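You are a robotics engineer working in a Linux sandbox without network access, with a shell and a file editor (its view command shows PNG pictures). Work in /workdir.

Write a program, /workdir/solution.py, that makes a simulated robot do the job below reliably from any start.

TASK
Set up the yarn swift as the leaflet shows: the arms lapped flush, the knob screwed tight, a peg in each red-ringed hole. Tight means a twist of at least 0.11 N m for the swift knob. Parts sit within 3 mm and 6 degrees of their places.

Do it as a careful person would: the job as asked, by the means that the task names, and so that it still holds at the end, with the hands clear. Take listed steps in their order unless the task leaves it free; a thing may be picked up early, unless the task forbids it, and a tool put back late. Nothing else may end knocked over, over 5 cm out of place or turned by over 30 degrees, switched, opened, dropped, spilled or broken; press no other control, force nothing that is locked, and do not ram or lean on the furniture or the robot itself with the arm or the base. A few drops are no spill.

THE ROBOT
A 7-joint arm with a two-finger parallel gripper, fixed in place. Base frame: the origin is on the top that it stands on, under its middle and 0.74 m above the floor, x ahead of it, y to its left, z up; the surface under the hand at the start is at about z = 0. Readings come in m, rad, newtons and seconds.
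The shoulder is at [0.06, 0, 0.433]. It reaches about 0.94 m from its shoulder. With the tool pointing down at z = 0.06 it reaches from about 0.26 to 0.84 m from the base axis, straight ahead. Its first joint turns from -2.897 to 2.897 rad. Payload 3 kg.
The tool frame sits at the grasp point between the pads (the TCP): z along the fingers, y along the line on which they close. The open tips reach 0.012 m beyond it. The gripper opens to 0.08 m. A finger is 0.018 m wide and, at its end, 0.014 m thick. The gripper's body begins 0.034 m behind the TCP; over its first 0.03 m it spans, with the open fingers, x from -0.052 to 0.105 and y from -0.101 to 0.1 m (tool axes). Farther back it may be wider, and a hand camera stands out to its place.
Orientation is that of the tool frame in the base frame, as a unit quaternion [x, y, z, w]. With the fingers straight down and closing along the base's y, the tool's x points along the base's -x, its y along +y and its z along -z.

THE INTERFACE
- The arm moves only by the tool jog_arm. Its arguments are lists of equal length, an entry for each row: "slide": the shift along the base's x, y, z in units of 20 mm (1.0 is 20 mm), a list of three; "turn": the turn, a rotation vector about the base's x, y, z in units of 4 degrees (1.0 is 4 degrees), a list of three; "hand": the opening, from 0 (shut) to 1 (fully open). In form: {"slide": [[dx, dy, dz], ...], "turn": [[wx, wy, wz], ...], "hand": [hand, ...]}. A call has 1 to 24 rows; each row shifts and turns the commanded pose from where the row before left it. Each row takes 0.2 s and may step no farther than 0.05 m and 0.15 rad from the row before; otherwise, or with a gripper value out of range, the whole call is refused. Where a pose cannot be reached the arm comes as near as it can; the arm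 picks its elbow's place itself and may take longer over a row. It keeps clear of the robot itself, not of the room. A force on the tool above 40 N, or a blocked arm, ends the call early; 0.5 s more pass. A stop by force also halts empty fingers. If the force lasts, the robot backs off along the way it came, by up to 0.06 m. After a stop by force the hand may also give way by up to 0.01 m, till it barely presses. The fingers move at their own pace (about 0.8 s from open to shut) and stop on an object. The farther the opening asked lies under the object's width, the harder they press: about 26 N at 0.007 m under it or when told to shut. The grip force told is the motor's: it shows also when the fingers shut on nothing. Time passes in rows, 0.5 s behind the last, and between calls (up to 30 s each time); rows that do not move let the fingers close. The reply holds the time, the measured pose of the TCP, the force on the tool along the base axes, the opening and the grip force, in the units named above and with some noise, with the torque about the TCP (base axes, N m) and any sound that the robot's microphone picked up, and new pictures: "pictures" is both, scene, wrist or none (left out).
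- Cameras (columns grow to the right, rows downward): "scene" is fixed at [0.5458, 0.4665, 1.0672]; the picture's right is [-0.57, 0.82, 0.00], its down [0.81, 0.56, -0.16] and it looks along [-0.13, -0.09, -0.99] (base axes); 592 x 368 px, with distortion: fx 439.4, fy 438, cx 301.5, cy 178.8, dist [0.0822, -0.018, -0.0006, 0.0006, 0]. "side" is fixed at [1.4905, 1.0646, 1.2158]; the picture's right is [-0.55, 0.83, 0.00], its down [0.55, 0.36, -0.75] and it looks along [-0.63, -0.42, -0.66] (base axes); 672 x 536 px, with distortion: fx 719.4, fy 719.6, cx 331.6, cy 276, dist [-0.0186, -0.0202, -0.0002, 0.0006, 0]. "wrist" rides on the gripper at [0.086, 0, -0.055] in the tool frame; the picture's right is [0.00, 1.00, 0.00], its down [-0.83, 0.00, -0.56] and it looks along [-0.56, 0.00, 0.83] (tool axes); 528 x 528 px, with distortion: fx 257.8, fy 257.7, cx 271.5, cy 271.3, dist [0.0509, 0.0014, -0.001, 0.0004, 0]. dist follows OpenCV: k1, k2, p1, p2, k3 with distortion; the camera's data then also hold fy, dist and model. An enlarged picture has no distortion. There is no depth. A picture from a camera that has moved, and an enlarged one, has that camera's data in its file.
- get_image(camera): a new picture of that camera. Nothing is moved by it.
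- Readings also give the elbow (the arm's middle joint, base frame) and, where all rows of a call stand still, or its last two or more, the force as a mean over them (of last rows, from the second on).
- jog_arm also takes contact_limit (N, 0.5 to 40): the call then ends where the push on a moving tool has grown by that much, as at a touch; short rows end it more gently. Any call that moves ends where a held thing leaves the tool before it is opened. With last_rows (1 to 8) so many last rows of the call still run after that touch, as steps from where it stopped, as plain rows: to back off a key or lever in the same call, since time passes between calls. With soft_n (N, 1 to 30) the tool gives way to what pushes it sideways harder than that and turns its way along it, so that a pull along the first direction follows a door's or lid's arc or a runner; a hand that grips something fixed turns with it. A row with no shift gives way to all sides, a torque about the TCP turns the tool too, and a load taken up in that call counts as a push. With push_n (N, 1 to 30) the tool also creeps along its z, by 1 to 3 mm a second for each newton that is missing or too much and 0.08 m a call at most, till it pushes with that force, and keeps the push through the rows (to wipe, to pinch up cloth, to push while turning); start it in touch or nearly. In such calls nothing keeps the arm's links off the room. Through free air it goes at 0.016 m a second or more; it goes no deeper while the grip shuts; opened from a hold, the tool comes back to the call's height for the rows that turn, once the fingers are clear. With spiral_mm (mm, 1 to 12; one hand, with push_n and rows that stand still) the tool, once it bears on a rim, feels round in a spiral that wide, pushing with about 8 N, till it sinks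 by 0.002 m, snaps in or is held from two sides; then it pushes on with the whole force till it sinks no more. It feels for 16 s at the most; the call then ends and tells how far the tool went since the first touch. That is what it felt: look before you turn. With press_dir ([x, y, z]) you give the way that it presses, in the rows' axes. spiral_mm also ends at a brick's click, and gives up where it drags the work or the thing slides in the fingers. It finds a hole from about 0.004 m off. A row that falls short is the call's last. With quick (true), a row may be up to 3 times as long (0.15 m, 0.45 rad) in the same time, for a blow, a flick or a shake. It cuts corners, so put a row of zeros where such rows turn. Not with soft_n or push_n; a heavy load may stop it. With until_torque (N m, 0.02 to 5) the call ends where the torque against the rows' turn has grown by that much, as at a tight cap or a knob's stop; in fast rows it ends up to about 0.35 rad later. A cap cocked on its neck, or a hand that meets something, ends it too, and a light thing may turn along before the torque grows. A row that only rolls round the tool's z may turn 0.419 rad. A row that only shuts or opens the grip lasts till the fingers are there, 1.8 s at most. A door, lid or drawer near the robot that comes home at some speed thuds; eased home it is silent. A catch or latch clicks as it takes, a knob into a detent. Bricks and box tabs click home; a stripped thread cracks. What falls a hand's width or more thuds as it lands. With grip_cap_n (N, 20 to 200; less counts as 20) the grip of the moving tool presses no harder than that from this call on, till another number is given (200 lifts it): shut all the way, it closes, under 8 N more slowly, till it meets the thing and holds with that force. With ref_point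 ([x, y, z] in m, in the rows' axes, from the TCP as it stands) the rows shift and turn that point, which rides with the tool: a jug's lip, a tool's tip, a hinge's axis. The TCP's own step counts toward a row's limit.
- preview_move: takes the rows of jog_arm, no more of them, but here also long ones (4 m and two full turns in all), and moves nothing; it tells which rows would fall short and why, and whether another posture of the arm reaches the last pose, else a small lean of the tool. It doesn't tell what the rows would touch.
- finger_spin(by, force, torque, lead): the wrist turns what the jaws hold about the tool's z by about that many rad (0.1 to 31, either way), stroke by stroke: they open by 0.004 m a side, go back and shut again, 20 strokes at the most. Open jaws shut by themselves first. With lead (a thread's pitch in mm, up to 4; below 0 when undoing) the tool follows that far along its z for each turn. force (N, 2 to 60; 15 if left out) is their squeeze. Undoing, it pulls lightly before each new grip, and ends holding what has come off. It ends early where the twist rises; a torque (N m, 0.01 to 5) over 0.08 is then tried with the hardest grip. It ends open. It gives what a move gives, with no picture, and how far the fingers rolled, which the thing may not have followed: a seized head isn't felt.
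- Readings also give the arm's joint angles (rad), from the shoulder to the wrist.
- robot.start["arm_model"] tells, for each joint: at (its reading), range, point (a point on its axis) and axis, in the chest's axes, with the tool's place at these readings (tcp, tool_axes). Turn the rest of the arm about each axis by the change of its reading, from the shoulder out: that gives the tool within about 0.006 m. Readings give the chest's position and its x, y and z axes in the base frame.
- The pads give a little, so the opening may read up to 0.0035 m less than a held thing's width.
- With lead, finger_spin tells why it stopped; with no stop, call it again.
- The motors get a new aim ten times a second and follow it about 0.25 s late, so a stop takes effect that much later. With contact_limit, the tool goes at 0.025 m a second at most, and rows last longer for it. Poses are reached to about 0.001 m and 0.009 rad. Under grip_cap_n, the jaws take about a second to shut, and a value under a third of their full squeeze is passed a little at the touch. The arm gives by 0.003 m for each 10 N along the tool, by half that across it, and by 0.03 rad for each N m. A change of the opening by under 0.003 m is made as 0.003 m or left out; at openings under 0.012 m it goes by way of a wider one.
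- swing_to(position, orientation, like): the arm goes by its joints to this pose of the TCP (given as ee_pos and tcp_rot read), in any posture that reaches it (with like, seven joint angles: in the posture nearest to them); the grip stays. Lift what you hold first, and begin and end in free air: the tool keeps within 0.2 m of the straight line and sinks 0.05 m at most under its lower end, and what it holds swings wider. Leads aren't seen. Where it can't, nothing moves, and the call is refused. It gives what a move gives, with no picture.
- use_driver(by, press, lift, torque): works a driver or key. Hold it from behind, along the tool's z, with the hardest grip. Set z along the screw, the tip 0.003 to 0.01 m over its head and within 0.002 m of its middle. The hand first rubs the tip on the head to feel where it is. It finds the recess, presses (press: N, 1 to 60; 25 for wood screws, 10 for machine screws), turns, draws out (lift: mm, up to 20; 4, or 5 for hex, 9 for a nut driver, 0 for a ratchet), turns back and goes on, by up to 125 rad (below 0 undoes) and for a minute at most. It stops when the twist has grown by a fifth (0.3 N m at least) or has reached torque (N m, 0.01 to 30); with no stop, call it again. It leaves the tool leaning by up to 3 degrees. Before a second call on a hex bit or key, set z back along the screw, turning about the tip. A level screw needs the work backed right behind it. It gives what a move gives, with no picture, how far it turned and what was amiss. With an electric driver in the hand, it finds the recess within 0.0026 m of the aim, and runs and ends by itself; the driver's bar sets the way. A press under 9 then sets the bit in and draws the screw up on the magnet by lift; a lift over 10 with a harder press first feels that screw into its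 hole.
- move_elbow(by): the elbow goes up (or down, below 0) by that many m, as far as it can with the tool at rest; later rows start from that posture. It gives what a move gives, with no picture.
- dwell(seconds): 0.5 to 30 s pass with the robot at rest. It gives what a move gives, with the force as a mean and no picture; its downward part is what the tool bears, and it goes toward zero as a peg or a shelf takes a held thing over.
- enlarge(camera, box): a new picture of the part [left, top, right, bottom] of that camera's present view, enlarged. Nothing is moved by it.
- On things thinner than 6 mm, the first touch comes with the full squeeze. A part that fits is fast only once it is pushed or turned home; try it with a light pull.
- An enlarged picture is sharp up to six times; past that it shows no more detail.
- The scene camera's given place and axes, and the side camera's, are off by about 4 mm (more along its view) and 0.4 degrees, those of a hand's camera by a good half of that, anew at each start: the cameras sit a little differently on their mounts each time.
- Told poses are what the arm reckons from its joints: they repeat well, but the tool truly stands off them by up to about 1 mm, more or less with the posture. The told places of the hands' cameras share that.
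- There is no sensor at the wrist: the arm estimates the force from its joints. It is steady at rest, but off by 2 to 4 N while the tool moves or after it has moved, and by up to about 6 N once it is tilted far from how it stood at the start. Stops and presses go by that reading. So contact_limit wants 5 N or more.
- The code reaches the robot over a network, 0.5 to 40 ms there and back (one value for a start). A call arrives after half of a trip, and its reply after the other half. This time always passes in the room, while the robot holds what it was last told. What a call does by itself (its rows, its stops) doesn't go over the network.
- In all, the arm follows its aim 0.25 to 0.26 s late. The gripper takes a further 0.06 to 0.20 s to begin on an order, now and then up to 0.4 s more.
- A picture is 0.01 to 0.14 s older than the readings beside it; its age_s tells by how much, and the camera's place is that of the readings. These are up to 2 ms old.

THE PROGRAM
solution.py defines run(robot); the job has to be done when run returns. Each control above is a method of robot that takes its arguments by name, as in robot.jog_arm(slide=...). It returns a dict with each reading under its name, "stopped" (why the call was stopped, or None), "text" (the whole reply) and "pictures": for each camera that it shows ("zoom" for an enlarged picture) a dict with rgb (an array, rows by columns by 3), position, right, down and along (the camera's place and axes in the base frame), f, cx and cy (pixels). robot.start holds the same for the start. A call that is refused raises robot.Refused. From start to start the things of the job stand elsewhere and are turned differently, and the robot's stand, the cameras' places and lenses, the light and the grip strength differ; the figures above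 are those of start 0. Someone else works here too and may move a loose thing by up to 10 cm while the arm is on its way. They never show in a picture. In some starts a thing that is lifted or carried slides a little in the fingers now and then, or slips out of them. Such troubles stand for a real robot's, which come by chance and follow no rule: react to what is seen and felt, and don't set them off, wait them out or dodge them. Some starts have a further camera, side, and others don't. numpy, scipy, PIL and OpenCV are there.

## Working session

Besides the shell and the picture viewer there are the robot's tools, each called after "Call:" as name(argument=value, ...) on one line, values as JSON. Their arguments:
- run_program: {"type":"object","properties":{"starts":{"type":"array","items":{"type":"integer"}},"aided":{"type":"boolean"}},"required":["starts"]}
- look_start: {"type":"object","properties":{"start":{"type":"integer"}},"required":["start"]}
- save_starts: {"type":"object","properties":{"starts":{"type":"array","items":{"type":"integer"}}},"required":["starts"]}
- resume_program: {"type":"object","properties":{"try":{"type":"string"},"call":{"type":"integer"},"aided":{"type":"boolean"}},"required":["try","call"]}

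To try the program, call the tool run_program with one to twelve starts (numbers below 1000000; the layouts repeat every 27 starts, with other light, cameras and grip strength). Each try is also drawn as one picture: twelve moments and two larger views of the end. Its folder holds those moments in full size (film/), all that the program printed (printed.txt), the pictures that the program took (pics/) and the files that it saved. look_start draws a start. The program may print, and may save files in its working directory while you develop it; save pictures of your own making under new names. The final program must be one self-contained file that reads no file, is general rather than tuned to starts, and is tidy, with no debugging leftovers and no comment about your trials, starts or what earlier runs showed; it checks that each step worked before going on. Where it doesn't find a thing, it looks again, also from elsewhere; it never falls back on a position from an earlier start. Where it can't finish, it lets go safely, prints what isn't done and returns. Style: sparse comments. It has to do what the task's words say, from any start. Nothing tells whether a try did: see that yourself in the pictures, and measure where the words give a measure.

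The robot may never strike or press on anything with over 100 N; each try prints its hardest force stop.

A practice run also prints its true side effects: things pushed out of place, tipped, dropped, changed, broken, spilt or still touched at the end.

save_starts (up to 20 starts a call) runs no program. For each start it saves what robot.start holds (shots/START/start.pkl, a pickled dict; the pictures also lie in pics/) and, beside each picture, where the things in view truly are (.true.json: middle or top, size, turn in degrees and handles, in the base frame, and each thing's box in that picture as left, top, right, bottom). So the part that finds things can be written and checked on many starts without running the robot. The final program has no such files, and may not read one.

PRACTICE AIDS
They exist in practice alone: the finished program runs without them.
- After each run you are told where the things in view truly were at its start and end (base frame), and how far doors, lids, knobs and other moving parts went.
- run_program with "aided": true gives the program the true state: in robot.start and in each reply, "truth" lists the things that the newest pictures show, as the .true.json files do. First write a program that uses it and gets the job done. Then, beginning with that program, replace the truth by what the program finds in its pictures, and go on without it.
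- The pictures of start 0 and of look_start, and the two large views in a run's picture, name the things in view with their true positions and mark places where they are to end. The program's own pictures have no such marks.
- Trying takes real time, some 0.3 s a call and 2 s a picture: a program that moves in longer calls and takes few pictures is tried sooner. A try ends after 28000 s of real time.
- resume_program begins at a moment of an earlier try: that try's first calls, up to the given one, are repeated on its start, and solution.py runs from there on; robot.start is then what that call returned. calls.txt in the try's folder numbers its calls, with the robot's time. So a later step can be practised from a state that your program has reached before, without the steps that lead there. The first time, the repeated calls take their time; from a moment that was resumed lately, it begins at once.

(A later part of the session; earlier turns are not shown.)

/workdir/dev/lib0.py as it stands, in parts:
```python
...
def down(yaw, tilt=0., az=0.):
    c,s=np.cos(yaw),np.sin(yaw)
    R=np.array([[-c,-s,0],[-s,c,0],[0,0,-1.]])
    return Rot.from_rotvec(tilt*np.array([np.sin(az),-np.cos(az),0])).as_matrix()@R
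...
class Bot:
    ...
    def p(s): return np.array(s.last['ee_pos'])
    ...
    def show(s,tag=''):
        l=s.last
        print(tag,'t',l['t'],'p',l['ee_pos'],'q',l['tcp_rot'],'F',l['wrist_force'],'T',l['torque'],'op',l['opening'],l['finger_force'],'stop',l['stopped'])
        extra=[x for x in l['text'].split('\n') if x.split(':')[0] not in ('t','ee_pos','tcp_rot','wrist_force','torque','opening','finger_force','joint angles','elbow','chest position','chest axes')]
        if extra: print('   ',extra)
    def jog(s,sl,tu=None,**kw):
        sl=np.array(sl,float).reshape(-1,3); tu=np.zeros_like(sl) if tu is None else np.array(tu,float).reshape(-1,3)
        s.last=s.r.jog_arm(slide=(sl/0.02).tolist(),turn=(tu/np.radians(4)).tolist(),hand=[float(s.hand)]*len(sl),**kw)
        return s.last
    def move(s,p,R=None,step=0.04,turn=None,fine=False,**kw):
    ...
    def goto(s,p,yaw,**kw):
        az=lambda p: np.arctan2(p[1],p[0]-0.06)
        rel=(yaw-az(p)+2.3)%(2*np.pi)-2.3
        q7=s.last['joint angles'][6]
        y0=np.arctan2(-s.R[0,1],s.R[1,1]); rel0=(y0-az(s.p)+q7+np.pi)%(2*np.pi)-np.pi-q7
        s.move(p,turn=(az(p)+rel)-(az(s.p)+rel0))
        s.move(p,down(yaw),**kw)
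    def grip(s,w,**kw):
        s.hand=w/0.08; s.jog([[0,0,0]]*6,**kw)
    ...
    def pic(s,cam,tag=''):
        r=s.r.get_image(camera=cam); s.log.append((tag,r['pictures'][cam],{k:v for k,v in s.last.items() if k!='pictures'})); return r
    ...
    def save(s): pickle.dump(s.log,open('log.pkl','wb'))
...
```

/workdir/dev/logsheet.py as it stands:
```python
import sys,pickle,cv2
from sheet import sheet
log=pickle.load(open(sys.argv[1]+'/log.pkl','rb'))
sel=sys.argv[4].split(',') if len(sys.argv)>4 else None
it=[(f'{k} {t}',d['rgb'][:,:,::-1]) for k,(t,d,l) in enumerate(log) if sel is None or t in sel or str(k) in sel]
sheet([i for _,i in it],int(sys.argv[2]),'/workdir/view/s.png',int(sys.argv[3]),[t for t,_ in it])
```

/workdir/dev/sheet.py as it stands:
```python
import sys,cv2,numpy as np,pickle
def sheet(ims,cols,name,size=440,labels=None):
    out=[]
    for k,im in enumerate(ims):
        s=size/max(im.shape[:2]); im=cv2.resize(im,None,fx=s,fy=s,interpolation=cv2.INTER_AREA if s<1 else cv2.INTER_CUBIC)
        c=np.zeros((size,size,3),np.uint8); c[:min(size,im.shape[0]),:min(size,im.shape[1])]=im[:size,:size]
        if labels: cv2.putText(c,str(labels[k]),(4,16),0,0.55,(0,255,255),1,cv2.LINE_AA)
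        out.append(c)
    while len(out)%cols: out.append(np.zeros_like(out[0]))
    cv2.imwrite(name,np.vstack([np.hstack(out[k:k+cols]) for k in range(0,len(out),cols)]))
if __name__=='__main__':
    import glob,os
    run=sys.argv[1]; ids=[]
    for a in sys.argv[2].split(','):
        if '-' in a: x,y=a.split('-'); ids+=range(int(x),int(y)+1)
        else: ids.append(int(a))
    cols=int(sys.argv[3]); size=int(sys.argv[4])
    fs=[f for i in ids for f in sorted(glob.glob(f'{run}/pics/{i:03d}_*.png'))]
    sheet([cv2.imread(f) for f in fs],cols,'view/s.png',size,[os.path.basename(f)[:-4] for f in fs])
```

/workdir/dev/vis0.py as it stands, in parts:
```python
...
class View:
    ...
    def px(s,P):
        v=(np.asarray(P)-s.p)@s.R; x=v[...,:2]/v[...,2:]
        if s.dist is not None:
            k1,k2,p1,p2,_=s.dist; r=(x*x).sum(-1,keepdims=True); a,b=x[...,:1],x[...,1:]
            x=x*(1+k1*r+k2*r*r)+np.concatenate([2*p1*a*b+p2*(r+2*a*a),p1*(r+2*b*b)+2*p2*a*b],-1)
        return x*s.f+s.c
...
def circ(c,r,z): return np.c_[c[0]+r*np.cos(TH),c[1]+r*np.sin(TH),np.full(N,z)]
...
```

View /workdir/view/s.png

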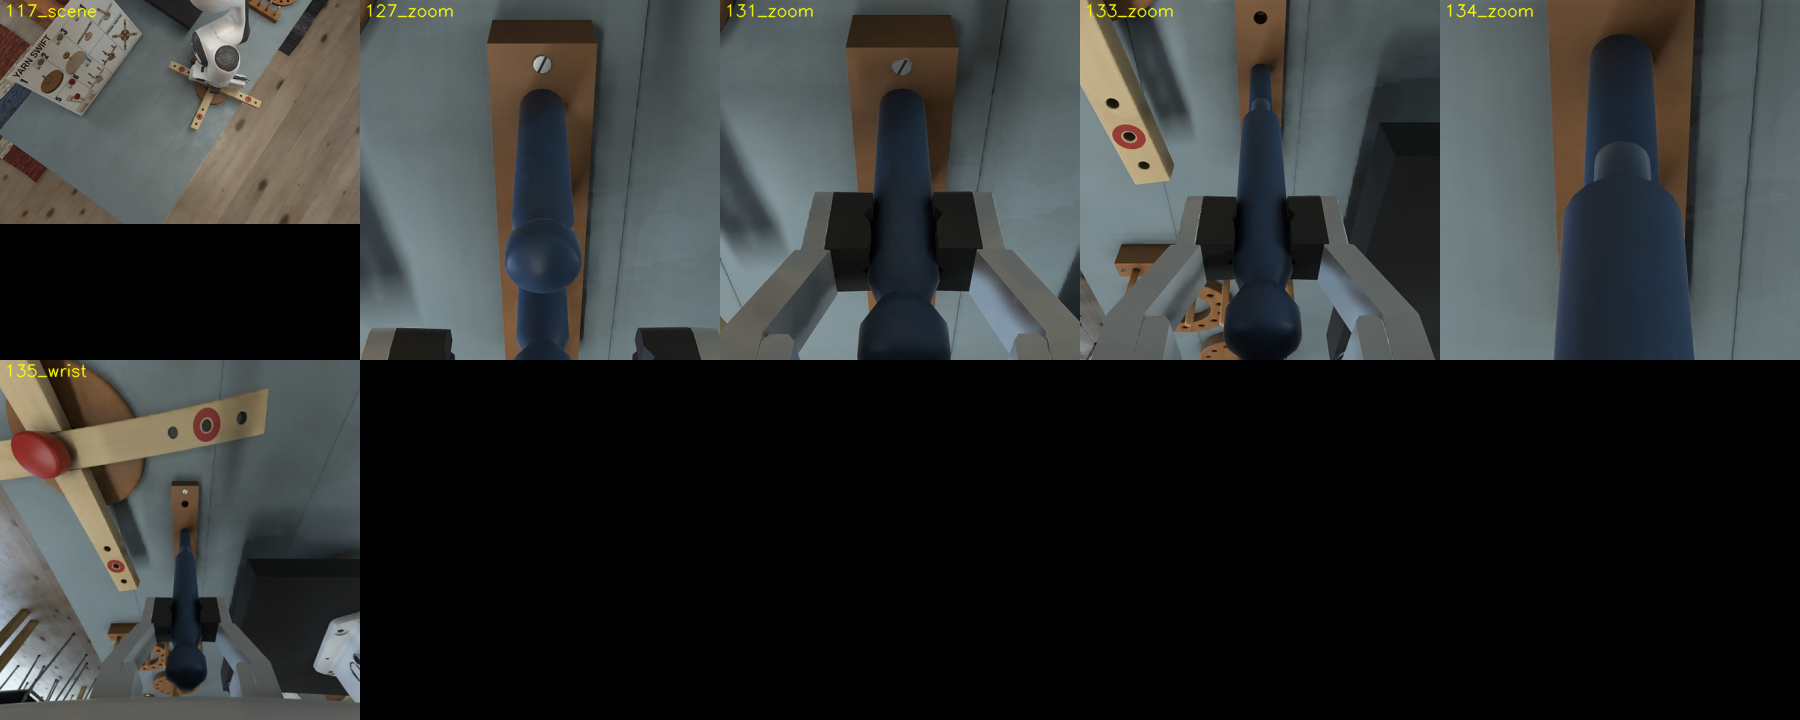

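```bash
cd /workdir; python3 dev/sheet.py runs/009_start0 141,144,154,157 4 400; grep -n "" runs/009_start0/calls.txt | tail -22 | cut -d: -f2 | tr '\n' ';'
cat > dev/e6.py <<'E'
def tr(b):
    r=b.r.get_image(camera='side'); print([ (t['name'][-4:],t['centre'],t['yaw'],t['tilt']) for t in r['truth'] if 'swift' in t['name'] or 'peg' in t['name']][:4])
def run(robot):
    b=Bot(robot); b.hand=0
    def s(tag): print(tag,b.p,b.last['mean force'])
    z0=b.p[2]
    for z in (0.128,0.124,0.121,0.118):
        b.jog([[0,0,(z-b.p[2])/4]]*4+[[0,0,0]]*3); s('down'); tr(b)
    for z in (0.124,0.128,0.134):
        b.jog([[0,0,(z-b.p[2])/4]]*4+[[0,0,0]]*3); s('up'); tr(b)
    b.jog([[0,0,(0.114-b.p[2])/8]]*8+[[0,0,0]]*3); s('down'); tr(b)
    for k in range(5):
        b.jog([[0,0,-0.001]]+[[0,0,0]]*3); s('push'); tr(b)
    for z in (0.12,0.124,0.128,0.134):
        b.jog([[0,0,(z-b.p[2])/4]]*4+[[0,0,0]]*3); s('up'); tr(b)
E
cat dev/lib0.py dev/e6.py > solution.py
```

```text
110 291.0 s get_image;111 293.3 s jog_arm;112 294.5 s jog_arm;113 295.8 s jog_arm;114 296.9 s jog_arm;115 298.1 s jog_arm;116 298.1 s enlarge;117 300.7 s jog_arm;118 300.7 s enlarge;119 300.8 s get_image;120 302.1 s jog_arm;121 302.2 s get_image;122 303.6 s jog_arm;123 303.6 s get_image;124 305.0 s jog_arm;125 305.0 s get_image;126 306.4 s jog_arm;127 306.4 s get_image;128 306.4 s enlarge;129 309.2 s jog_arm;130 310.8 s jog_arm;131 310.8 s enlarge;
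```

View /workdir/view/s.png

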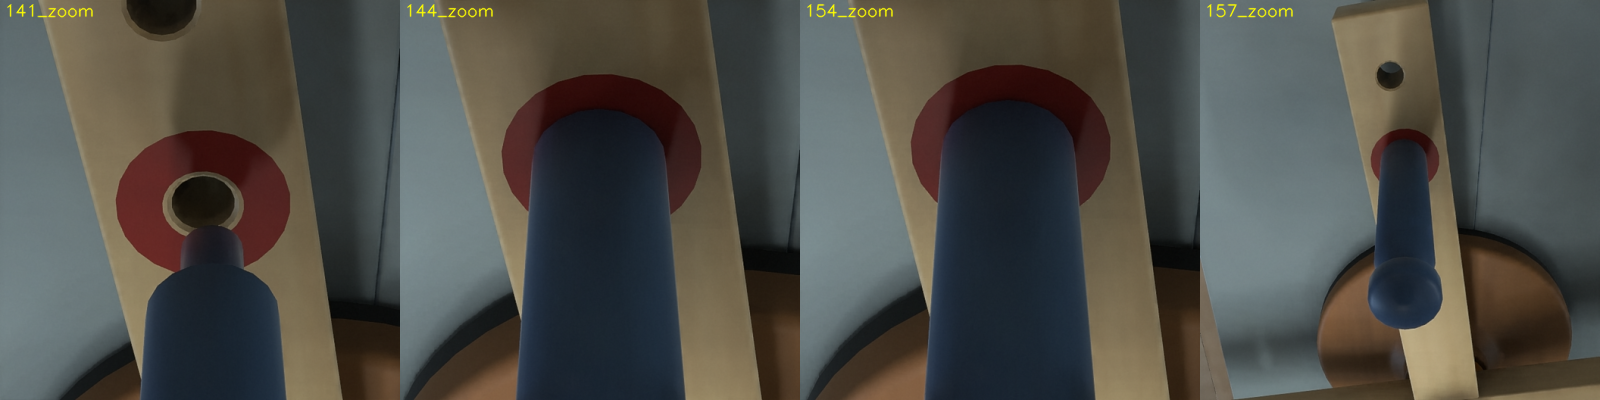

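Call:
resume_program(try="runs/009_start0", call=116, aided=true)

```text
start 0: the program ran to its end; ended at 330 s after 34 calls; force stops 0; side effects: swift peg0 is still touched; picture: runs/010_start0/film.png
truly, at the start (base frame, m): swift foot middle [0.271, 0.42, 0.041], turned -177.0 degrees; thrust ring middle [0.298, 0.211, 0.005], turned 130.0 degrees; swift arm middle [0.558, 0.277, 0.009], turned 110.0 degrees; swift arm middle [0.714, 0.339, 0.009], turned -76.0 degrees; yarn peg middle [0.207, 0.3, 0.057], turned -180.0 degrees; yarn peg middle [0.162, 0.3, 0.057], turned -180.0 degrees; yarn peg middle [0.117, 0.3, 0.057], turned -180.0 degrees; yarn peg middle [0.072, 0.3, 0.057], turned -180.0 degrees; swift knob middle [0.075, 0.481, 0.014], turned 54.0 degrees; lantern cane middle [-0.12, 0.417, 0.047], turned -180.0 degrees; lantern cane middle [-0.12, 0.379, 0.047], turned -180.0 degrees; lantern cane middle [-0.12, 0.455, 0.047], turned -180.0 degrees; lantern cane middle [-0.12, 0.341, 0.047], turned -180.0 degrees; lantern cane middle [-0.12, 0.303, 0.047], turned -180.0 degrees; lantern cane middle [-0.12, 0.265, 0.047], turned -180.0 degrees
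truly, at the end (base frame, m): swift foot middle [0.271, 0.42, 0.041], turned -177.0 degrees; swift arm middle [0.271, 0.42, 0.058], turned 9.0 degrees; swift arm middle [0.271, 0.42, 0.058], turned -80.0 degrees; yarn peg middle [0.409, 0.443, 0.112], turned 180.0 degrees; yarn peg middle [0.162, 0.3, 0.057], turned -180.0 degrees; yarn peg middle [0.072, 0.3, 0.057], turned -180.0 degrees; swift knob middle [0.271, 0.42, 0.082], turned -80.0 degrees
0, 0), (' arm', [0.271, 0.42, 0.058], -81.0, 180), (' peg', [0.409, 0.442, 0.107], -180.0, 0)]
up [0.4089 0.4427 0.1339] [0.74, -0.68, -0.21]
[('foot', [0.271, 0.42, 0.041], -177.0, 0), (' arm', [0.271, 0.42, 0.058], 9.0, 0), (' arm', [0.271, 0.42, 0.058], -81.0, 180), (' peg', [0.409, 0.443, 0.113], -180.0, 0)]
down [0.4098 0.4424 0.1143] [0.9, -1.44, 0.75]
[('foot', [0.271, 0.42, 0.041], -177.0, 0), (' arm', [0.271, 0.42, 0.059], 9.0, 3), (' arm', [0.271, 0.42, 0.059], -81.0, 177), (' peg', [0.41, 0.443, 0.093], -180.0, 0)]
push [0.4095 0.4421 0.1138] [1.35, -1.24, 1.49]
[('foot', [0.271, 0.42, 0.041], -177.0, 0), (' arm', [0.271, 0.42, 0.059], 9.0, 4), (' arm', [0.271, 0.42, 0.059], -81.0, 176), (' peg', [0.409, 0.442, 0.093], 180.0, 0)]
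push [0.4096 0.4425 0.1133] [1.17, -1.22, 2.96]
[('foot', [0.271, 0.42, 0.041], -177.0, 0), (' arm', [0.271, 0.42, 0.059], 9.0, 4), (' arm', [0.271, 0.42, 0.059], -81.0, 176), (' peg', [0.409, 0.443, 0.092], 180.0, 0)]
push [0.4095 0.4429 0.113 ] [0.96, -1.48, 3.67]
[('foot', [0.271, 0.42, 0.041], -177.0, 0), (' arm', [0.271, 0.42, 0.059], 9.0, 4), (' arm', [0.271, 0.42, 0.059], -80.0, 176), (' peg', [0.409, 0.443, 0.092], 180.0, 0)]
push [0.4095 0.4435 0.1127] [0.95, -1.33, 5.32]
[('foot', [0.271, 0.42, 0.041], -177.0, 0), (' arm', [0.271, 0.42, 0.059], 10.0, 4), (' arm', [0.271, 0.42, 0.059], -80.0, 176), (' peg', [0.409, 0.444, 0.092], 180.0, 0)]
push [0.4095 0.443  0.1121] [1.57, -0.81, 7.08]
[('foot', [0.271, 0.42, 0.041], -177.0, 0), (' arm', [0.271, 0.42, 0.059], 10.0, 4), (' arm', [0.271, 0.42, 0.059], -80.0, 176), (' peg', [0.409, 0.443, 0.091], 180.0, 0)]
up [0.4094 0.4427 0.1166] [0.89, -1.49, -0.39]
[('foot', [0.271, 0.42, 0.041], -177.0, 0), (' arm', [0.271, 0.42, 0.059], 9.0, 2), (' arm', [0.271, 0.42, 0.059], -80.0, 178), (' peg', [0.409, 0.443, 0.096], 180.0, 0)]
up [0.4093 0.4426 0.1245] [0.99, -1.05, -0.81]
[('foot', [0.271, 0.42, 0.041], -177.0, 0), (' arm', [0.271, 0.42, 0.058], 9.0, 0), (' arm', [0.271, 0.42, 0.058], -80.0, 180), (' peg', [0.409, 0.443, 0.103], 180.0, 0)]
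up [0.4091 0.4426 0.1282] [0.61, -0.72, -0.79]
[('foot', [0.271, 0.42, 0.041], -177.0, 0), (' arm', [0.271, 0.42, 0.058], 9.0, 0), (' arm', [0.271, 0.42, 0.058], -80.0, 180), (' peg', [0.409, 0.443, 0.107], 180.0, 0)]
up [0.4086 0.4425 0.1333] [1.07, -1.11, -1.1]
[('foot', [0.271, 0.42, 0.041], -177.0, 0), (' arm', [0.271, 0.42, 0.058], 9.0, 0), (' arm', [0.271, 0.42, 0.058], -80.0, 180), (' peg', [0.409, 0.443, 0.112], 180.0, 0)]
```

```bash
cd /workdir; cat runs/010_start0/printed.txt | paste - - | sed "s/('foot', [^)]*), //" | cut -c1-230
```

```text
down [0.4092 0.4424 0.1289] [1.36, -0.95, 0.74]	[(' arm', [0.271, 0.42, 0.058], 9.0, 0), (' arm', [0.271, 0.42, 0.058], -81.0, 180), (' peg', [0.409, 0.443, 0.108], -180.0, 0)]
down [0.4095 0.4426 0.1235] [2.06, -1.14, 0.31]	[(' arm', [0.271, 0.42, 0.058], 9.0, 0), (' arm', [0.271, 0.42, 0.058], -81.0, 180), (' peg', [0.409, 0.443, 0.103], -180.0, 0)]
down [0.4092 0.4427 0.1216] [1.37, -1.43, 0.22]	[(' arm', [0.271, 0.42, 0.058], 9.0, 0), (' arm', [0.271, 0.42, 0.058], -81.0, 180), (' peg', [0.409, 0.443, 0.1], -180.0, 0)]
down [0.4093 0.4427 0.1185] [1.28, -0.8, 0.79]	[(' arm', [0.271, 0.42, 0.058], 9.0, 1), (' arm', [0.271, 0.42, 0.058], -81.0, 179), (' peg', [0.409, 0.443, 0.097], -180.0, 0)]
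up [0.4091 0.4423 0.1233] [1.19, -0.99, -0.32]	[(' arm', [0.271, 0.42, 0.058], 9.0, 0), (' arm', [0.271, 0.42, 0.058], -81.0, 180), (' peg', [0.409, 0.443, 0.102], -180.0, 0)]
up [0.4089 0.4423 0.1282] [1.16, -0.53, -1.36]	[(' arm', [0.271, 0.42, 0.058], 9.0, 0), (' arm', [0.271, 0.42, 0.058], -81.0, 180), (' peg', [0.409, 0.442, 0.107], -180.0, 0)]
up [0.4089 0.4427 0.1339] [0.74, -0.68, -0.21]	[(' arm', [0.271, 0.42, 0.058], 9.0, 0), (' arm', [0.271, 0.42, 0.058], -81.0, 180), (' peg', [0.409, 0.443, 0.113], -180.0, 0)]
down [0.4098 0.4424 0.1143] [0.9, -1.44, 0.75]	[(' arm', [0.271, 0.42, 0.059], 9.0, 3), (' arm', [0.271, 0.42, 0.059], -81.0, 177), (' peg', [0.41, 0.443, 0.093], -180.0, 0)]
push [0.4095 0.4421 0.1138] [1.35, -1.24, 1.49]	[(' arm', [0.271, 0.42, 0.059], 9.0, 4), (' arm', [0.271, 0.42, 0.059], -81.0, 176), (' peg', [0.409, 0.442, 0.093], 180.0, 0)]
push [0.4096 0.4425 0.1133] [1.17, -1.22, 2.96]	[(' arm', [0.271, 0.42, 0.059], 9.0, 4), (' arm', [0.271, 0.42, 0.059], -81.0, 176), (' peg', [0.409, 0.443, 0.092], 180.0, 0)]
push [0.4095 0.4429 0.113 ] [0.96, -1.48, 3.67]	[(' arm', [0.271, 0.42, 0.059], 9.0, 4), (' arm', [0.271, 0.42, 0.059], -80.0, 176), (' peg', [0.409, 0.443, 0.092], 180.0, 0)]
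push [0.4095 0.4435 0.1127] [0.95, -1.33, 5.32]	[(' arm', [0.271, 0.42, 0.059], 10.0, 4), (' arm', [0.271, 0.42, 0.059], -80.0, 176), (' peg', [0.409, 0.444, 0.092], 180.0, 0)]
push [0.4095 0.443  0.1121] [1.57, -0.81, 7.08]	[(' arm', [0.271, 0.42, 0.059], 10.0, 4), (' arm', [0.271, 0.42, 0.059], -80.0, 176), (' peg', [0.409, 0.443, 0.091], 180.0, 0)]
up [0.4094 0.4427 0.1166] [0.89, -1.49, -0.39]	[(' arm', [0.271, 0.42, 0.059], 9.0, 2), (' arm', [0.271, 0.42, 0.059], -80.0, 178), (' peg', [0.409, 0.443, 0.096], 180.0, 0)]
up [0.4093 0.4426 0.1245] [0.99, -1.05, -0.81]	[(' arm', [0.271, 0.42, 0.058], 9.0, 0), (' arm', [0.271, 0.42, 0.058], -80.0, 180), (' peg', [0.409, 0.443, 0.103], 180.0, 0)]
up [0.4091 0.4426 0.1282] [0.61, -0.72, -0.79]	[(' arm', [0.271, 0.42, 0.058], 9.0, 0), (' arm', [0.271, 0.42, 0.058], -80.0, 180), (' peg', [0.409, 0.443, 0.107], 180.0, 0)]
up [0.4086 0.4425 0.1333] [1.07, -1.11, -1.1]	[(' arm', [0.271, 0.42, 0.058], 9.0, 0), (' arm', [0.271, 0.42, 0.058], -80.0, 180), (' peg', [0.409, 0.443, 0.112], 180.0, 0)]
```

```bash
cd /workdir/dev; cat > data.py <<'E'
import pickle,os,json,numpy as np
def starts(rng=range(200)):
    for i in rng:
        f=f'/workdir/shots/{i}/start.pkl'
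        if not os.path.exists(f): continue
        th={}
        for j in (i%27,i%27+27,i%27+54,i):
          for c in ['scene','side','wrist']:
            g=f'/workdir/shots/{j}/pics/000_{c}.true.json'
            if os.path.exists(g):
                for t in json.load(open(g))['things']: th[(t['name'],tuple(t['centre']))]=t
        yield i,pickle.load(open(f,'rb')),list(th.values())
def get(th,n): return [t for t in th if t['name']==n]
E
cat > c1.py <<'E'
from vis0 import *
from data import *
S={}
def samp(v,P):
    u=v.px(np.array(P).reshape(-1,3)); H,W=v.rgb.shape[:2]; ok=(u>2).all(1)&(u<[W-3,H-3]).all(1)&(((np.array(P).reshape(-1,3)-v.p)@v.R)[:,2]>0)
    if not ok.any(): return None
    u=np.rint(u[ok]).astype(int); return np.median(v.rgb[u[:,1],u[:,0]],0)
def ch(c): l=np.log(c+6.); return np.array([l[0]-l[1],l[2]-l[1],l.mean()])
for i,s,th in starts():
    if not get(th,'swift foot'): print('no truth',i); continue
    for cam,d in s['pictures'].items():
        v=View(d); F=np.array(get(th,'swift foot')[0]['centre'])
        tb=samp(v,np.vstack([circ(F,0.1,0),circ(F,0.13,0)]))
        if tb is None: continue
        t=ch(tb)
        if t[0]>0: continue
        S.setdefault('tableabs',[]).append(t)
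        def add(n,P):
            c=samp(v,P)
            if c is not None: S.setdefault(n,[]).append(ch(c)-t)
        add('foot',circ(F,0.05,0.024))
        for o in get(th,'thrust ring'): add('ring',circ(o['centre'],0.012,0.009))
        for o in get(th,'swift knob'): add('knob',circ(o['centre'],0.005,0.022))
        for o in get(th,'yarn peg')[:1]: add('peg',[np.array(o['centre'])+[0,0,z] for z in (0,0.01,0.02,0.03,0.04)])
        for o in get(th,'swift arm'):
            u=np.array([np.cos(np.radians(o['yaw'])),np.sin(np.radians(o['yaw'])),0]); c=np.array(o['centre'])+[0,0,0.009]
            add('arm',[c+u*k for k in (-.08,-.06,-.04,.04,.06,.08)])
            if cam=='scene': add('red',circ(c+u*0.14,0.009,0.018))
        for o in get(th,'leaflet'): add('leaf',circ(o['centre'],0.02,0.133))
for k,a in S.items():
    a=np.array(a); print(k,len(a)); print(np.percentile(a,[0,5,25,50,75,95,100],axis=0).T.round(2))
E
python3 c1.py
```

```text
no truth 5
no truth 9
no truth 10
no truth 17
no truth 32
no truth 36
no truth 37
tableabs 95
[[-0.14 -0.12 -0.1  -0.07 -0.05 -0.01  0.  ]
 [-0.05 -0.04 -0.02  0.    0.02  0.05  0.09]
 [ 4.28  4.49  4.63  4.74  4.89  5.    5.07]]
foot 91
[[ 0.35  0.38  0.4   0.42  0.43  0.44  0.45]
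 [-0.45 -0.44 -0.42 -0.41 -0.38 -0.36 -0.31]
 [-0.51 -0.32 -0.27 -0.26 -0.25 -0.22 -0.19]]
ring 90
[[ 0.03  0.14  0.23  0.28  0.31  0.35  0.38]
 [-0.84 -0.78 -0.71 -0.65 -0.56 -0.41 -0.05]
 [-1.1  -0.85 -0.6  -0.41 -0.04  0.57  0.73]]
knob 93
[[ 0.05  0.69  0.86  0.95  1.05  1.16  1.18]
 [-0.19 -0.15 -0.11 -0.09 -0.07 -0.03  0.19]
 [-1.15 -0.84 -0.53 -0.47 -0.35 -0.2  -0.07]]
peg 83
[[-0.3  -0.27 -0.21 -0.17 -0.12  0.1   0.38]
 [-0.3  -0.08  0.2   0.25  0.28  0.33  0.38]
 [-1.07 -1.01 -0.82 -0.64 -0.44 -0.26  0.37]]
arm 180
[[ 0.09  0.19  0.21  0.22  0.24  0.25  0.3 ]
 [-0.41 -0.34 -0.32 -0.3  -0.29 -0.26  0.02]
 [-0.73 -0.18  0.03  0.11  0.16  0.25  0.34]]
red 66
[[ 0.05  0.12  0.28  0.38  0.5   0.62  0.8 ]
 [-0.35 -0.31 -0.26 -0.22 -0.18 -0.06  0.03]
 [-0.86 -0.66 -0.39 -0.23 -0.1   0.18  0.31]]
leaf 65
[[ 0.05  0.06  0.08  0.1   0.16  0.23  0.26]
 [-0.27 -0.22 -0.1  -0.07 -0.04 -0.01 -0.01]
 [-0.68 -0.25  0.01  0.2   0.34  0.49  0.57]]
```

```bash
cd /workdir/dev; cat > c2.py <<'E'
from vis0 import *
from data import *
from sheet import sheet
ims=[];lab=[]
for i,s,th in starts([2,11,21,24,20,29,16,8,35]):
    v=View(s['pictures']['scene'])
    xs=np.arange(-0.4,0.4,0.0018); X,Y=np.meshgrid(xs,-xs)
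    u=v.px(np.dstack([X,Y,np.full_like(X,0.1)])).astype(np.float32)
    im=cv2.remap(v.rgb[:,:,::-1],u[...,0],u[...,1],cv2.INTER_CUBIC); im=(255*(im/255.)**0.6).astype(np.uint8)
    for g in np.arange(-0.3,0.31,0.1):
        k=int(round((g+0.4)/0.0018)); im[k,::4]=(0,255,0); im[::4,k]=(0,255,0)
    ims.append(im); lab.append(i)
sheet(ims[:8],4,'../view/s.png',445,lab)
E
python3 c2.py
```

```text
(no output)
```

View /workdir/view/s.png

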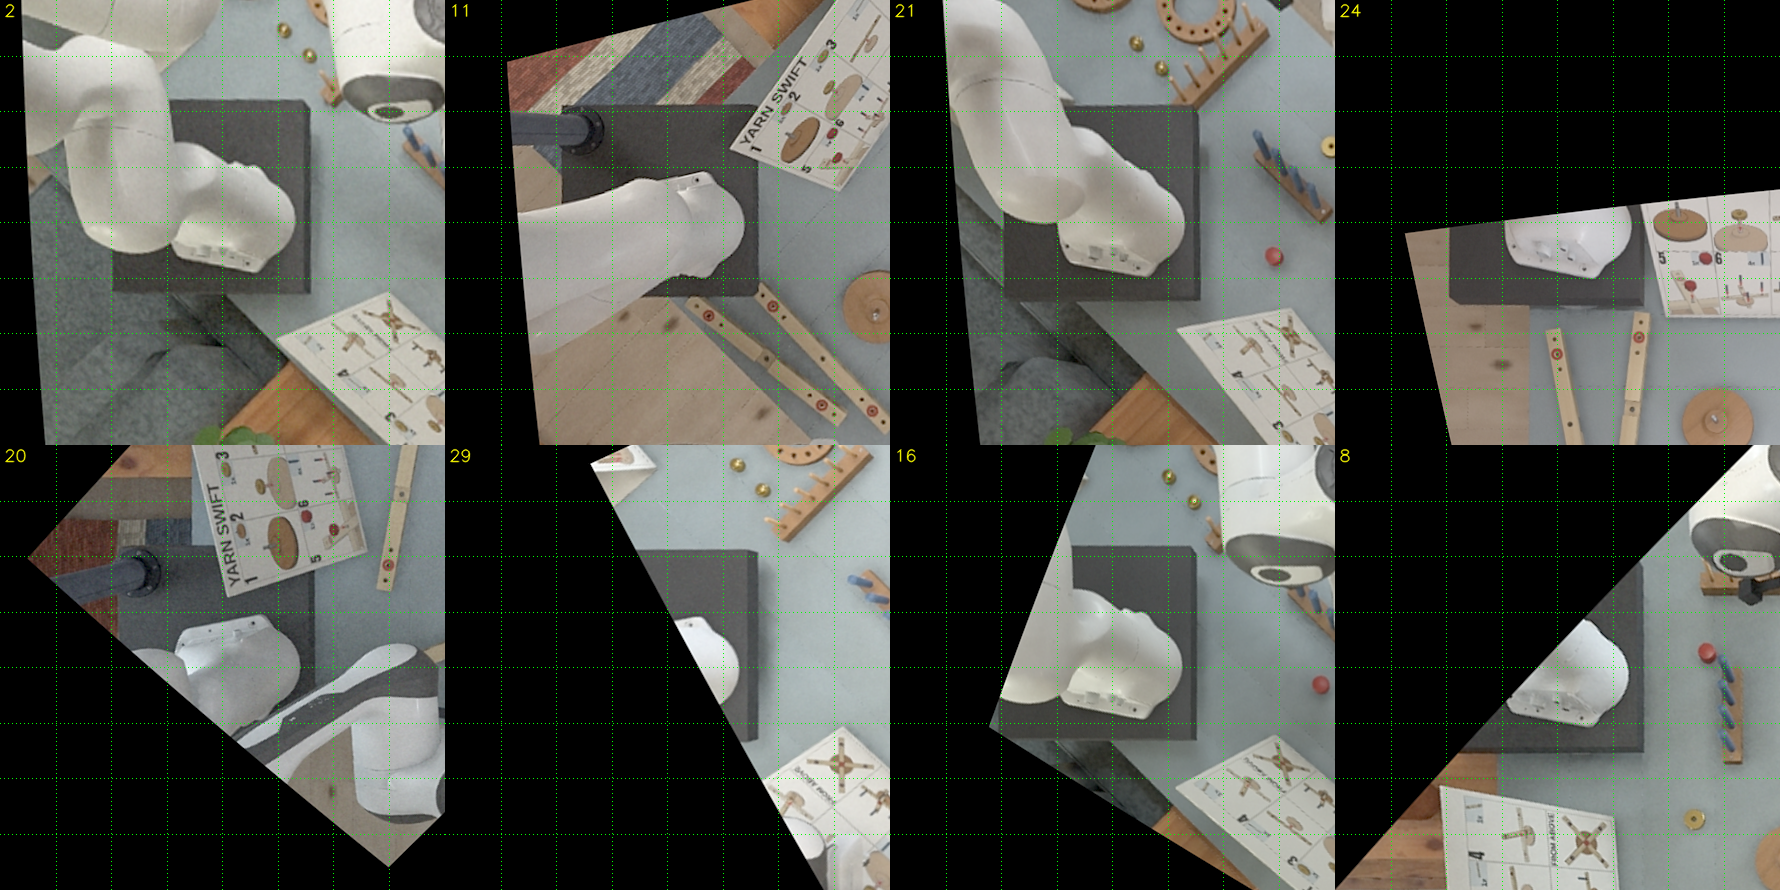

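```bash
cd /workdir; cat > dev/e7.py <<'E'
def tr(b):
    r=b.r.get_image(camera='scene'); print([ (t['name'][-4:],t['centre'],t['yaw'],t['tilt']) for t in r['truth'] if 'arm' in t['name']])
def run(robot):
    b=Bot(robot); Z=np.array([0,0,1.]); U=lambda y:np.array([np.cos(y),np.sin(y),0]); S=np.array([0.06,0,0.433])
    def wd(p,R):
        z=R[:,2]; q=p-0.207*z; e=q-S; e-=z*(e@z); e/=np.linalg.norm(e); W=q-0.088*e; return round(np.linalg.norm(W-S),3), round(np.hypot(*(W-S)[:2]),3)
    def pv(p,R):
        w=Rot.from_matrix(R@b.R.T).as_rotvec(); r=robot.preview_move(slide=[((p-b.p)/0.02).tolist()],turn=[(w/np.radians(4)).tolist()],hand=[1]); return r['text'][:150]
    az=np.radians(23.5)
    b.goto(S*[1,0,0]+U(az)*0.5+Z*0.3,az+np.pi)
    for tilt,z,rs in ((0,0.014,(0.75,0.76,0.77,0.78)),(0.6,0.02,(0.82,0.83,0.84,0.85)),(0,0.02,(0.23,0.21,0.19,0.17)),(0,0.08,(0.21,0.19,0.17)),(0,0.2,(0.25,0.23,0.21,0.19)),(-0.3,0.02,(0.19,0.17,0.15))):
        for r in rs:
            p=S*[1,0,0]+U(az)*r+Z*z; R=down(az+np.pi,tilt,az); print(tilt,z,r,wd(p,R),pv(p,R))
    A=np.array([0.82,0.33,0]); n=np.radians(7)
    for t in robot.get_image(camera='scene')['truth']:
        if t['name']=='swift arm' and t['tilt']>90: A=np.array(t['centre'])*[1,1,0]
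    R=down(n+np.pi,0.55,n); b.grip(0.0)
    edge=R@[-0.009,0,0.012]
    c=A-U(n)*0.004+Z*0.018
    b.move(c-edge+Z*0.12-U(n)*0.05,R); b.show('hover'); b.pic('wrist','w')
    b.move(c-edge+Z*0.02,R,fine=True); b.show('near'); print(b.last['joint angles'],wd(b.p,b.R)); b.pic('wrist','w'); b.pic('side','s')
    b.jog([[0,0,-0.003]]*9,contact_limit=5); b.show('touch')
    b.jog([[0,0,0]]*3); b.show('rest')
    b.jog([list(-U(n)*0.008)]*8,push_n=5,press_dir=[0,0,-1]); b.show('drag'); tr(b); b.pic('wrist','w')
    b.move(b.p+Z*0.1); tr(b)
    b.save()
E
cat dev/lib0.py dev/e7.py > solution.py
```

```text
(no output)
```

Call:
run_program(starts=[4], aided=true)

```text
start 4: the program ran to its end; ended at 24 s after 40 calls; force stops 0; side effects: none; picture: runs/011_start4/film.png
truly, at the start (base frame, m): swift foot middle [0.359, 0.358, 0.041], turned -89.0 degrees; thrust ring middle [0.347, 0.195, 0.005], turned -3.0 degrees; swift arm middle [0.63, 0.322, 0.009], turned 63.0 degrees; swift arm middle [0.818, 0.332, 0.009], turned -83.0 degrees; yarn peg middle [0.207, 0.3, 0.057], turned 180.0 degrees; yarn peg middle [0.162, 0.3, 0.057], turned 180.0 degrees; yarn peg middle [0.117, 0.3, 0.057], turned 180.0 degrees; yarn peg middle [0.072, 0.3, 0.057], turned 180.0 degrees; swift knob middle [0.406, 0.501, 0.014], turned -88.0 degrees; lantern cane middle [-0.12, 0.455, 0.047], turned 180.0 degrees; lantern cane middle [-0.12, 0.417, 0.047], turned 180.0 degrees; lantern cane middle [-0.12, 0.379, 0.047], turned 180.0 degrees; lantern cane middle [-0.12, 0.341, 0.047], turned 180.0 degrees; lantern cane middle [-0.12, 0.303, 0.047], turned 180.0 degrees; lantern cane middle [-0.12, 0.265, 0.047], turned 180.0 degrees
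truly, at the end (base frame, m): 
p.float64(0.164), np.float64(0.162)) would fall short: row 1 (row 1: the arm would meet the robot's body; short by 0.034 m and 0.0 rad; another posture of the arm reaches the last pose)
0 0.2 0.23 (np.float64(0.144), np.float64(0.142)) would fall short: row 1 (row 1: the arm would meet the robot's body; short by 0.054 m and 0.0 rad; another posture of the arm reaches the last pose)
0 0.2 0.21 (np.float64(0.125), np.float64(0.122)) would fall short: row 1 (row 1: the arm would meet the robot's body; short by 0.074 m and 0.0 rad; another posture of the arm reaches the last pose)
0 0.2 0.19 (np.float64(0.105), np.float64(0.102)) would fall short: row 1 (row 1: the arm would meet the robot's body; short by 0.094 m and 0.0 rad; no clear posture reaches the last pose from here; i
-0.3 0.02 0.19 (np.float64(0.252), np.float64(0.167)) every row is in reach
-0.3 0.02 0.17 (np.float64(0.24), np.float64(0.147)) every row is in reach
-0.3 0.02 0.15 (np.float64(0.228), np.float64(0.127)) every row is in reach
hover t 14.3 p [0.7649, 0.326, 0.1529] q [0.96, 0.061, 0.274, -0.015] F [0.4, -1.5, 2.9] T [0.3, 0.37, 0.26] op 0.0 22.7 stop None
    ['mean force: [0.91, -0.85, 2.74]', "joints allow a turn about the tool's z of: [5.411, -1.571]"]
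near t 17.1 p [0.8159, 0.3318, 0.0524] q [0.961, 0.057, 0.27, -0.016] F [0.7, 0.0, 3.7] T [0.0, 0.18, 0.27] op 0.0 22.7 stop None
    ['mean force: [0.92, 0.02, 3.7]', "joints allow a turn about the tool's z of: [5.236, -1.396]"]
[0.695, 1.435, -0.415, 1.009, 0.426, 0.26, -2.915] (np.float64(0.692), np.float64(0.647))
touch t 19.4 p [0.816, 0.3314, 0.0324] q [0.961, 0.057, 0.27, -0.016] F [0.2, -0.3, 4.5] T [-0.1, 0.21, 0.27] op 0.0 23.0 stop stopped in row 9: the force on the tool changed by as much as was asked; the commanded pose now lies on the row's line, as far along as the tool got
    ["joints allow a turn about the tool's z of: [5.236, -1.222]", "stopped in row 9: the force on the tool changed by as much as was asked; the commanded pose now lies on the row's line, as far along as the tool got"]
rest t 20.6 p [0.8161, 0.3317, 0.0324] q [0.961, 0.057, 0.27, -0.016] F [0.4, 0.0, 3.7] T [-0.11, 0.19, 0.24] op 0.0 22.7 stop None
    ['mean force: [0.38, -0.25, 3.91]', "joints allow a turn about the tool's z of: [5.236, -1.222]"]
drag t 22.8 p [0.753, 0.3242, 0.0288] q [0.961, 0.057, 0.271, -0.016] F [1.5, -0.4, 1.9] T [-0.03, 0.34, 0.22] op 0.0 23.0 stop None
    ["joints allow a turn about the tool's z of: [5.411, -1.745]"]
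[]
[]
```

```bash
cd /workdir; grep -v "^    \[" runs/011_start4/printed.txt | cut -c1-200; python3 dev/logsheet.py runs/011_start4 4 400
```

```text
0 0.014 0.75 (np.float64(0.695), np.float64(0.662)) every row is in reach
0 0.014 0.76 (np.float64(0.705), np.float64(0.672)) every row is in reach
0 0.014 0.77 (np.float64(0.714), np.float64(0.682)) every row is in reach
0 0.014 0.78 (np.float64(0.724), np.float64(0.692)) would fall short: row 1 (row 1: the arm is stretched; short by 0.004 m and 0.0 rad; no clear posture reaches the last pose from here; it does with t
0.6 0.02 0.82 (np.float64(0.695), np.float64(0.63)) every row is in reach
0.6 0.02 0.83 (np.float64(0.704), np.float64(0.64)) every row is in reach
0.6 0.02 0.84 (np.float64(0.713), np.float64(0.65)) every row is in reach
0.6 0.02 0.85 (np.float64(0.722), np.float64(0.66)) every row is in reach
0 0.02 0.23 (np.float64(0.25), np.float64(0.142)) every row is in reach
0 0.02 0.21 (np.float64(0.239), np.float64(0.122)) every row is in reach
0 0.02 0.19 (np.float64(0.23), np.float64(0.102)) every row is in reach
0 0.02 0.17 (np.float64(0.222), np.float64(0.082)) every row is in reach
0 0.08 0.21 (np.float64(0.19), np.float64(0.122)) every row is in reach
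0 0.08 0.19 (np.float64(0.178), np.float64(0.102)) every row is in reach
0 0.08 0.17 (np.float64(0.167), np.float64(0.082)) every row is in reach
0 0.2 0.25 (np.float64(0.164), np.float64(0.162)) would fall short: row 1 (row 1: the arm would meet the robot's body; short by 0.034 m and 0.0 rad; another posture of the arm reaches the last pose)
0 0.2 0.23 (np.float64(0.144), np.float64(0.142)) would fall short: row 1 (row 1: the arm would meet the robot's body; short by 0.054 m and 0.0 rad; another posture of the arm reaches the last pose)
0 0.2 0.21 (np.float64(0.125), np.float64(0.122)) would fall short: row 1 (row 1: the arm would meet the robot's body; short by 0.074 m and 0.0 rad; another posture of the arm reaches the last pose)
0 0.2 0.19 (np.float64(0.105), np.float64(0.102)) would fall short: row 1 (row 1: the arm would meet the robot's body; short by 0.094 m and 0.0 rad; no clear posture reaches the last pose from here; i
-0.3 0.02 0.19 (np.float64(0.252), np.float64(0.167)) every row is in reach
-0.3 0.02 0.17 (np.float64(0.24), np.float64(0.147)) every row is in reach
-0.3 0.02 0.15 (np.float64(0.228), np.float64(0.127)) every row is in reach
hover t 14.3 p [0.7649, 0.326, 0.1529] q [0.96, 0.061, 0.274, -0.015] F [0.4, -1.5, 2.9] T [0.3, 0.37, 0.26] op 0.0 22.7 stop None
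near t 17.1 p [0.8159, 0.3318, 0.0524] q [0.961, 0.057, 0.27, -0.016] F [0.7, 0.0, 3.7] T [0.0, 0.18, 0.27] op 0.0 22.7 stop None
[0.695, 1.435, -0.415, 1.009, 0.426, 0.26, -2.915] (np.float64(0.692), np.float64(0.647))
touch t 19.4 p [0.816, 0.3314, 0.0324] q [0.961, 0.057, 0.27, -0.016] F [0.2, -0.3, 4.5] T [-0.1, 0.21, 0.27] op 0.0 23.0 stop stopped in row 9: the force on the tool changed by as much as was asked; 
rest t 20.6 p [0.8161, 0.3317, 0.0324] q [0.961, 0.057, 0.27, -0.016] F [0.4, 0.0, 3.7] T [-0.11, 0.19, 0.24] op 0.0 22.7 stop None
drag t 22.8 p [0.753, 0.3242, 0.0288] q [0.961, 0.057, 0.271, -0.016] F [1.5, -0.4, 1.9] T [-0.03, 0.34, 0.22] op 0.0 23.0 stop None
[]
[]
```

View /workdir/view/s.png

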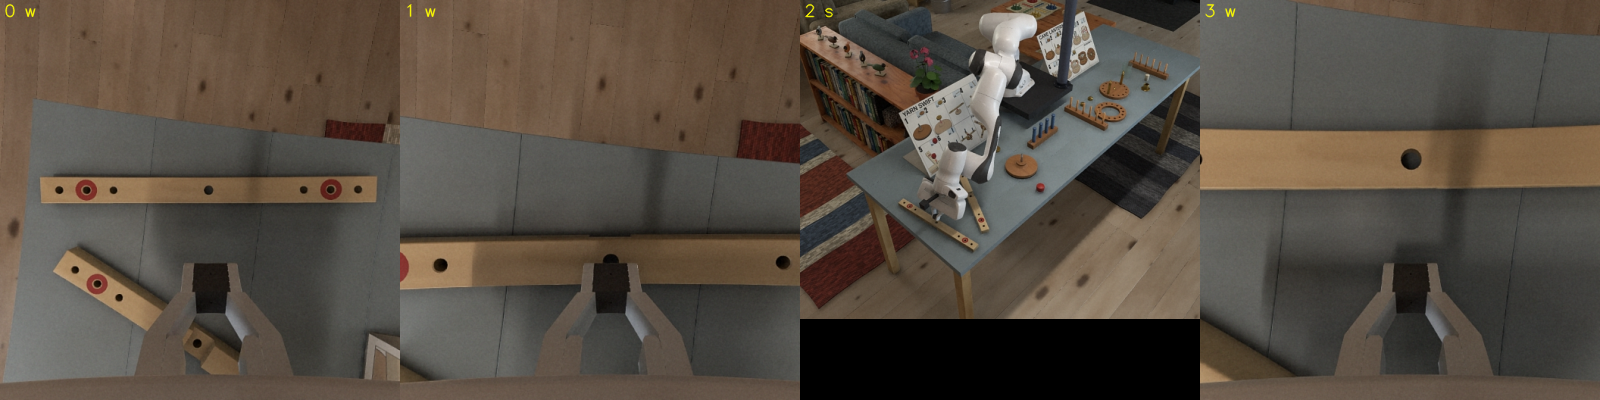

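```bash
cd /workdir; cat > dev/e8.py <<'E'
def tr(b,c='wrist'):
    r=b.r.get_image(camera=c); print([ (t['name'][-4:],t['centre'],t['yaw'],t['tilt']) for t in r['truth'] if 'arm' in t['name'] or 'peg' in t['name']])
def run(robot):
    b=Bot(robot); Z=np.array([0,0,1.]); U=lambda y:np.array([np.cos(y),np.sin(y),0]); S=np.array([0.06,0,0.433])
    def J(t): print(t,b.p,b.last['joint angles'],b.last['elbow'],b.last.get('mean force'),[l[:100] for l in b.last['text'].split('\n') if 'reach' in l or 'allow' in l])
    if b.p[0]<0.3:
        az=np.radians(23.5)
        b.goto(S*[1,0,0]+U(az)*0.5+Z*0.3,az+np.pi)
        A=np.array([0.818,0.332,0]); n=np.radians(7)
        R=down(n+np.pi,0.55,n); b.grip(0.0)
        edge=R@[-0.009,0,0.012]
        c=A-U(n)*0.004+Z*0.018
        b.move(c-edge+Z*0.12-U(n)*0.05,R)
        b.move(c-edge+Z*0.01,R,fine=True); J('near')
        b.jog([[0,0,-0.003]]*6,contact_limit=5); J('touch')
        b.jog([[0,0,-0.0015]]+[[0,0,0]]*3); J('press')
        for k in range(4):
            b.jog([list(-U(n)*0.005)]*3+[[0,0,0]]*2); J('drag'); tr(b)
        b.pic('wrist','w')
        b.move(b.p+Z*0.1); tr(b)
    else:
        P=np.array([0.23,0.12,0])
        for t in robot.start['truth']:
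            if t['name']=='yarn peg' and t['centre'][0]<0.24: P=np.array(t['centre'])*[1,1,0]
        az=np.arctan2(P[1],P[0]-0.06); y=np.radians(135)
        b.goto(P+U(az)*0.12+Z*0.2,y); J('out'); b.grip(0.032)
        b.move(P+U(az)*0.06+Z*0.135); J('in')
        b.move(P+Z*0.125); J('over'); b.pic('side','s')
        b.move(P+Z*0.078,fine=True); J('at'); b.grip(0); b.pic('side','s')
        b.move(P+Z*0.10); J('up'); tr(b)
        b.move(P+Z*0.19+U(az)*0.1); J('away')
        b.goto([0.45,-0.1,0.2],0.5); J('far'); b.pic('side','s')
        b.last=robot.move_elbow(by=0.3); J('elbow')
    b.save()
E
cat dev/lib0.py dev/e8.py > solution.py
```

```text
(no output)
```

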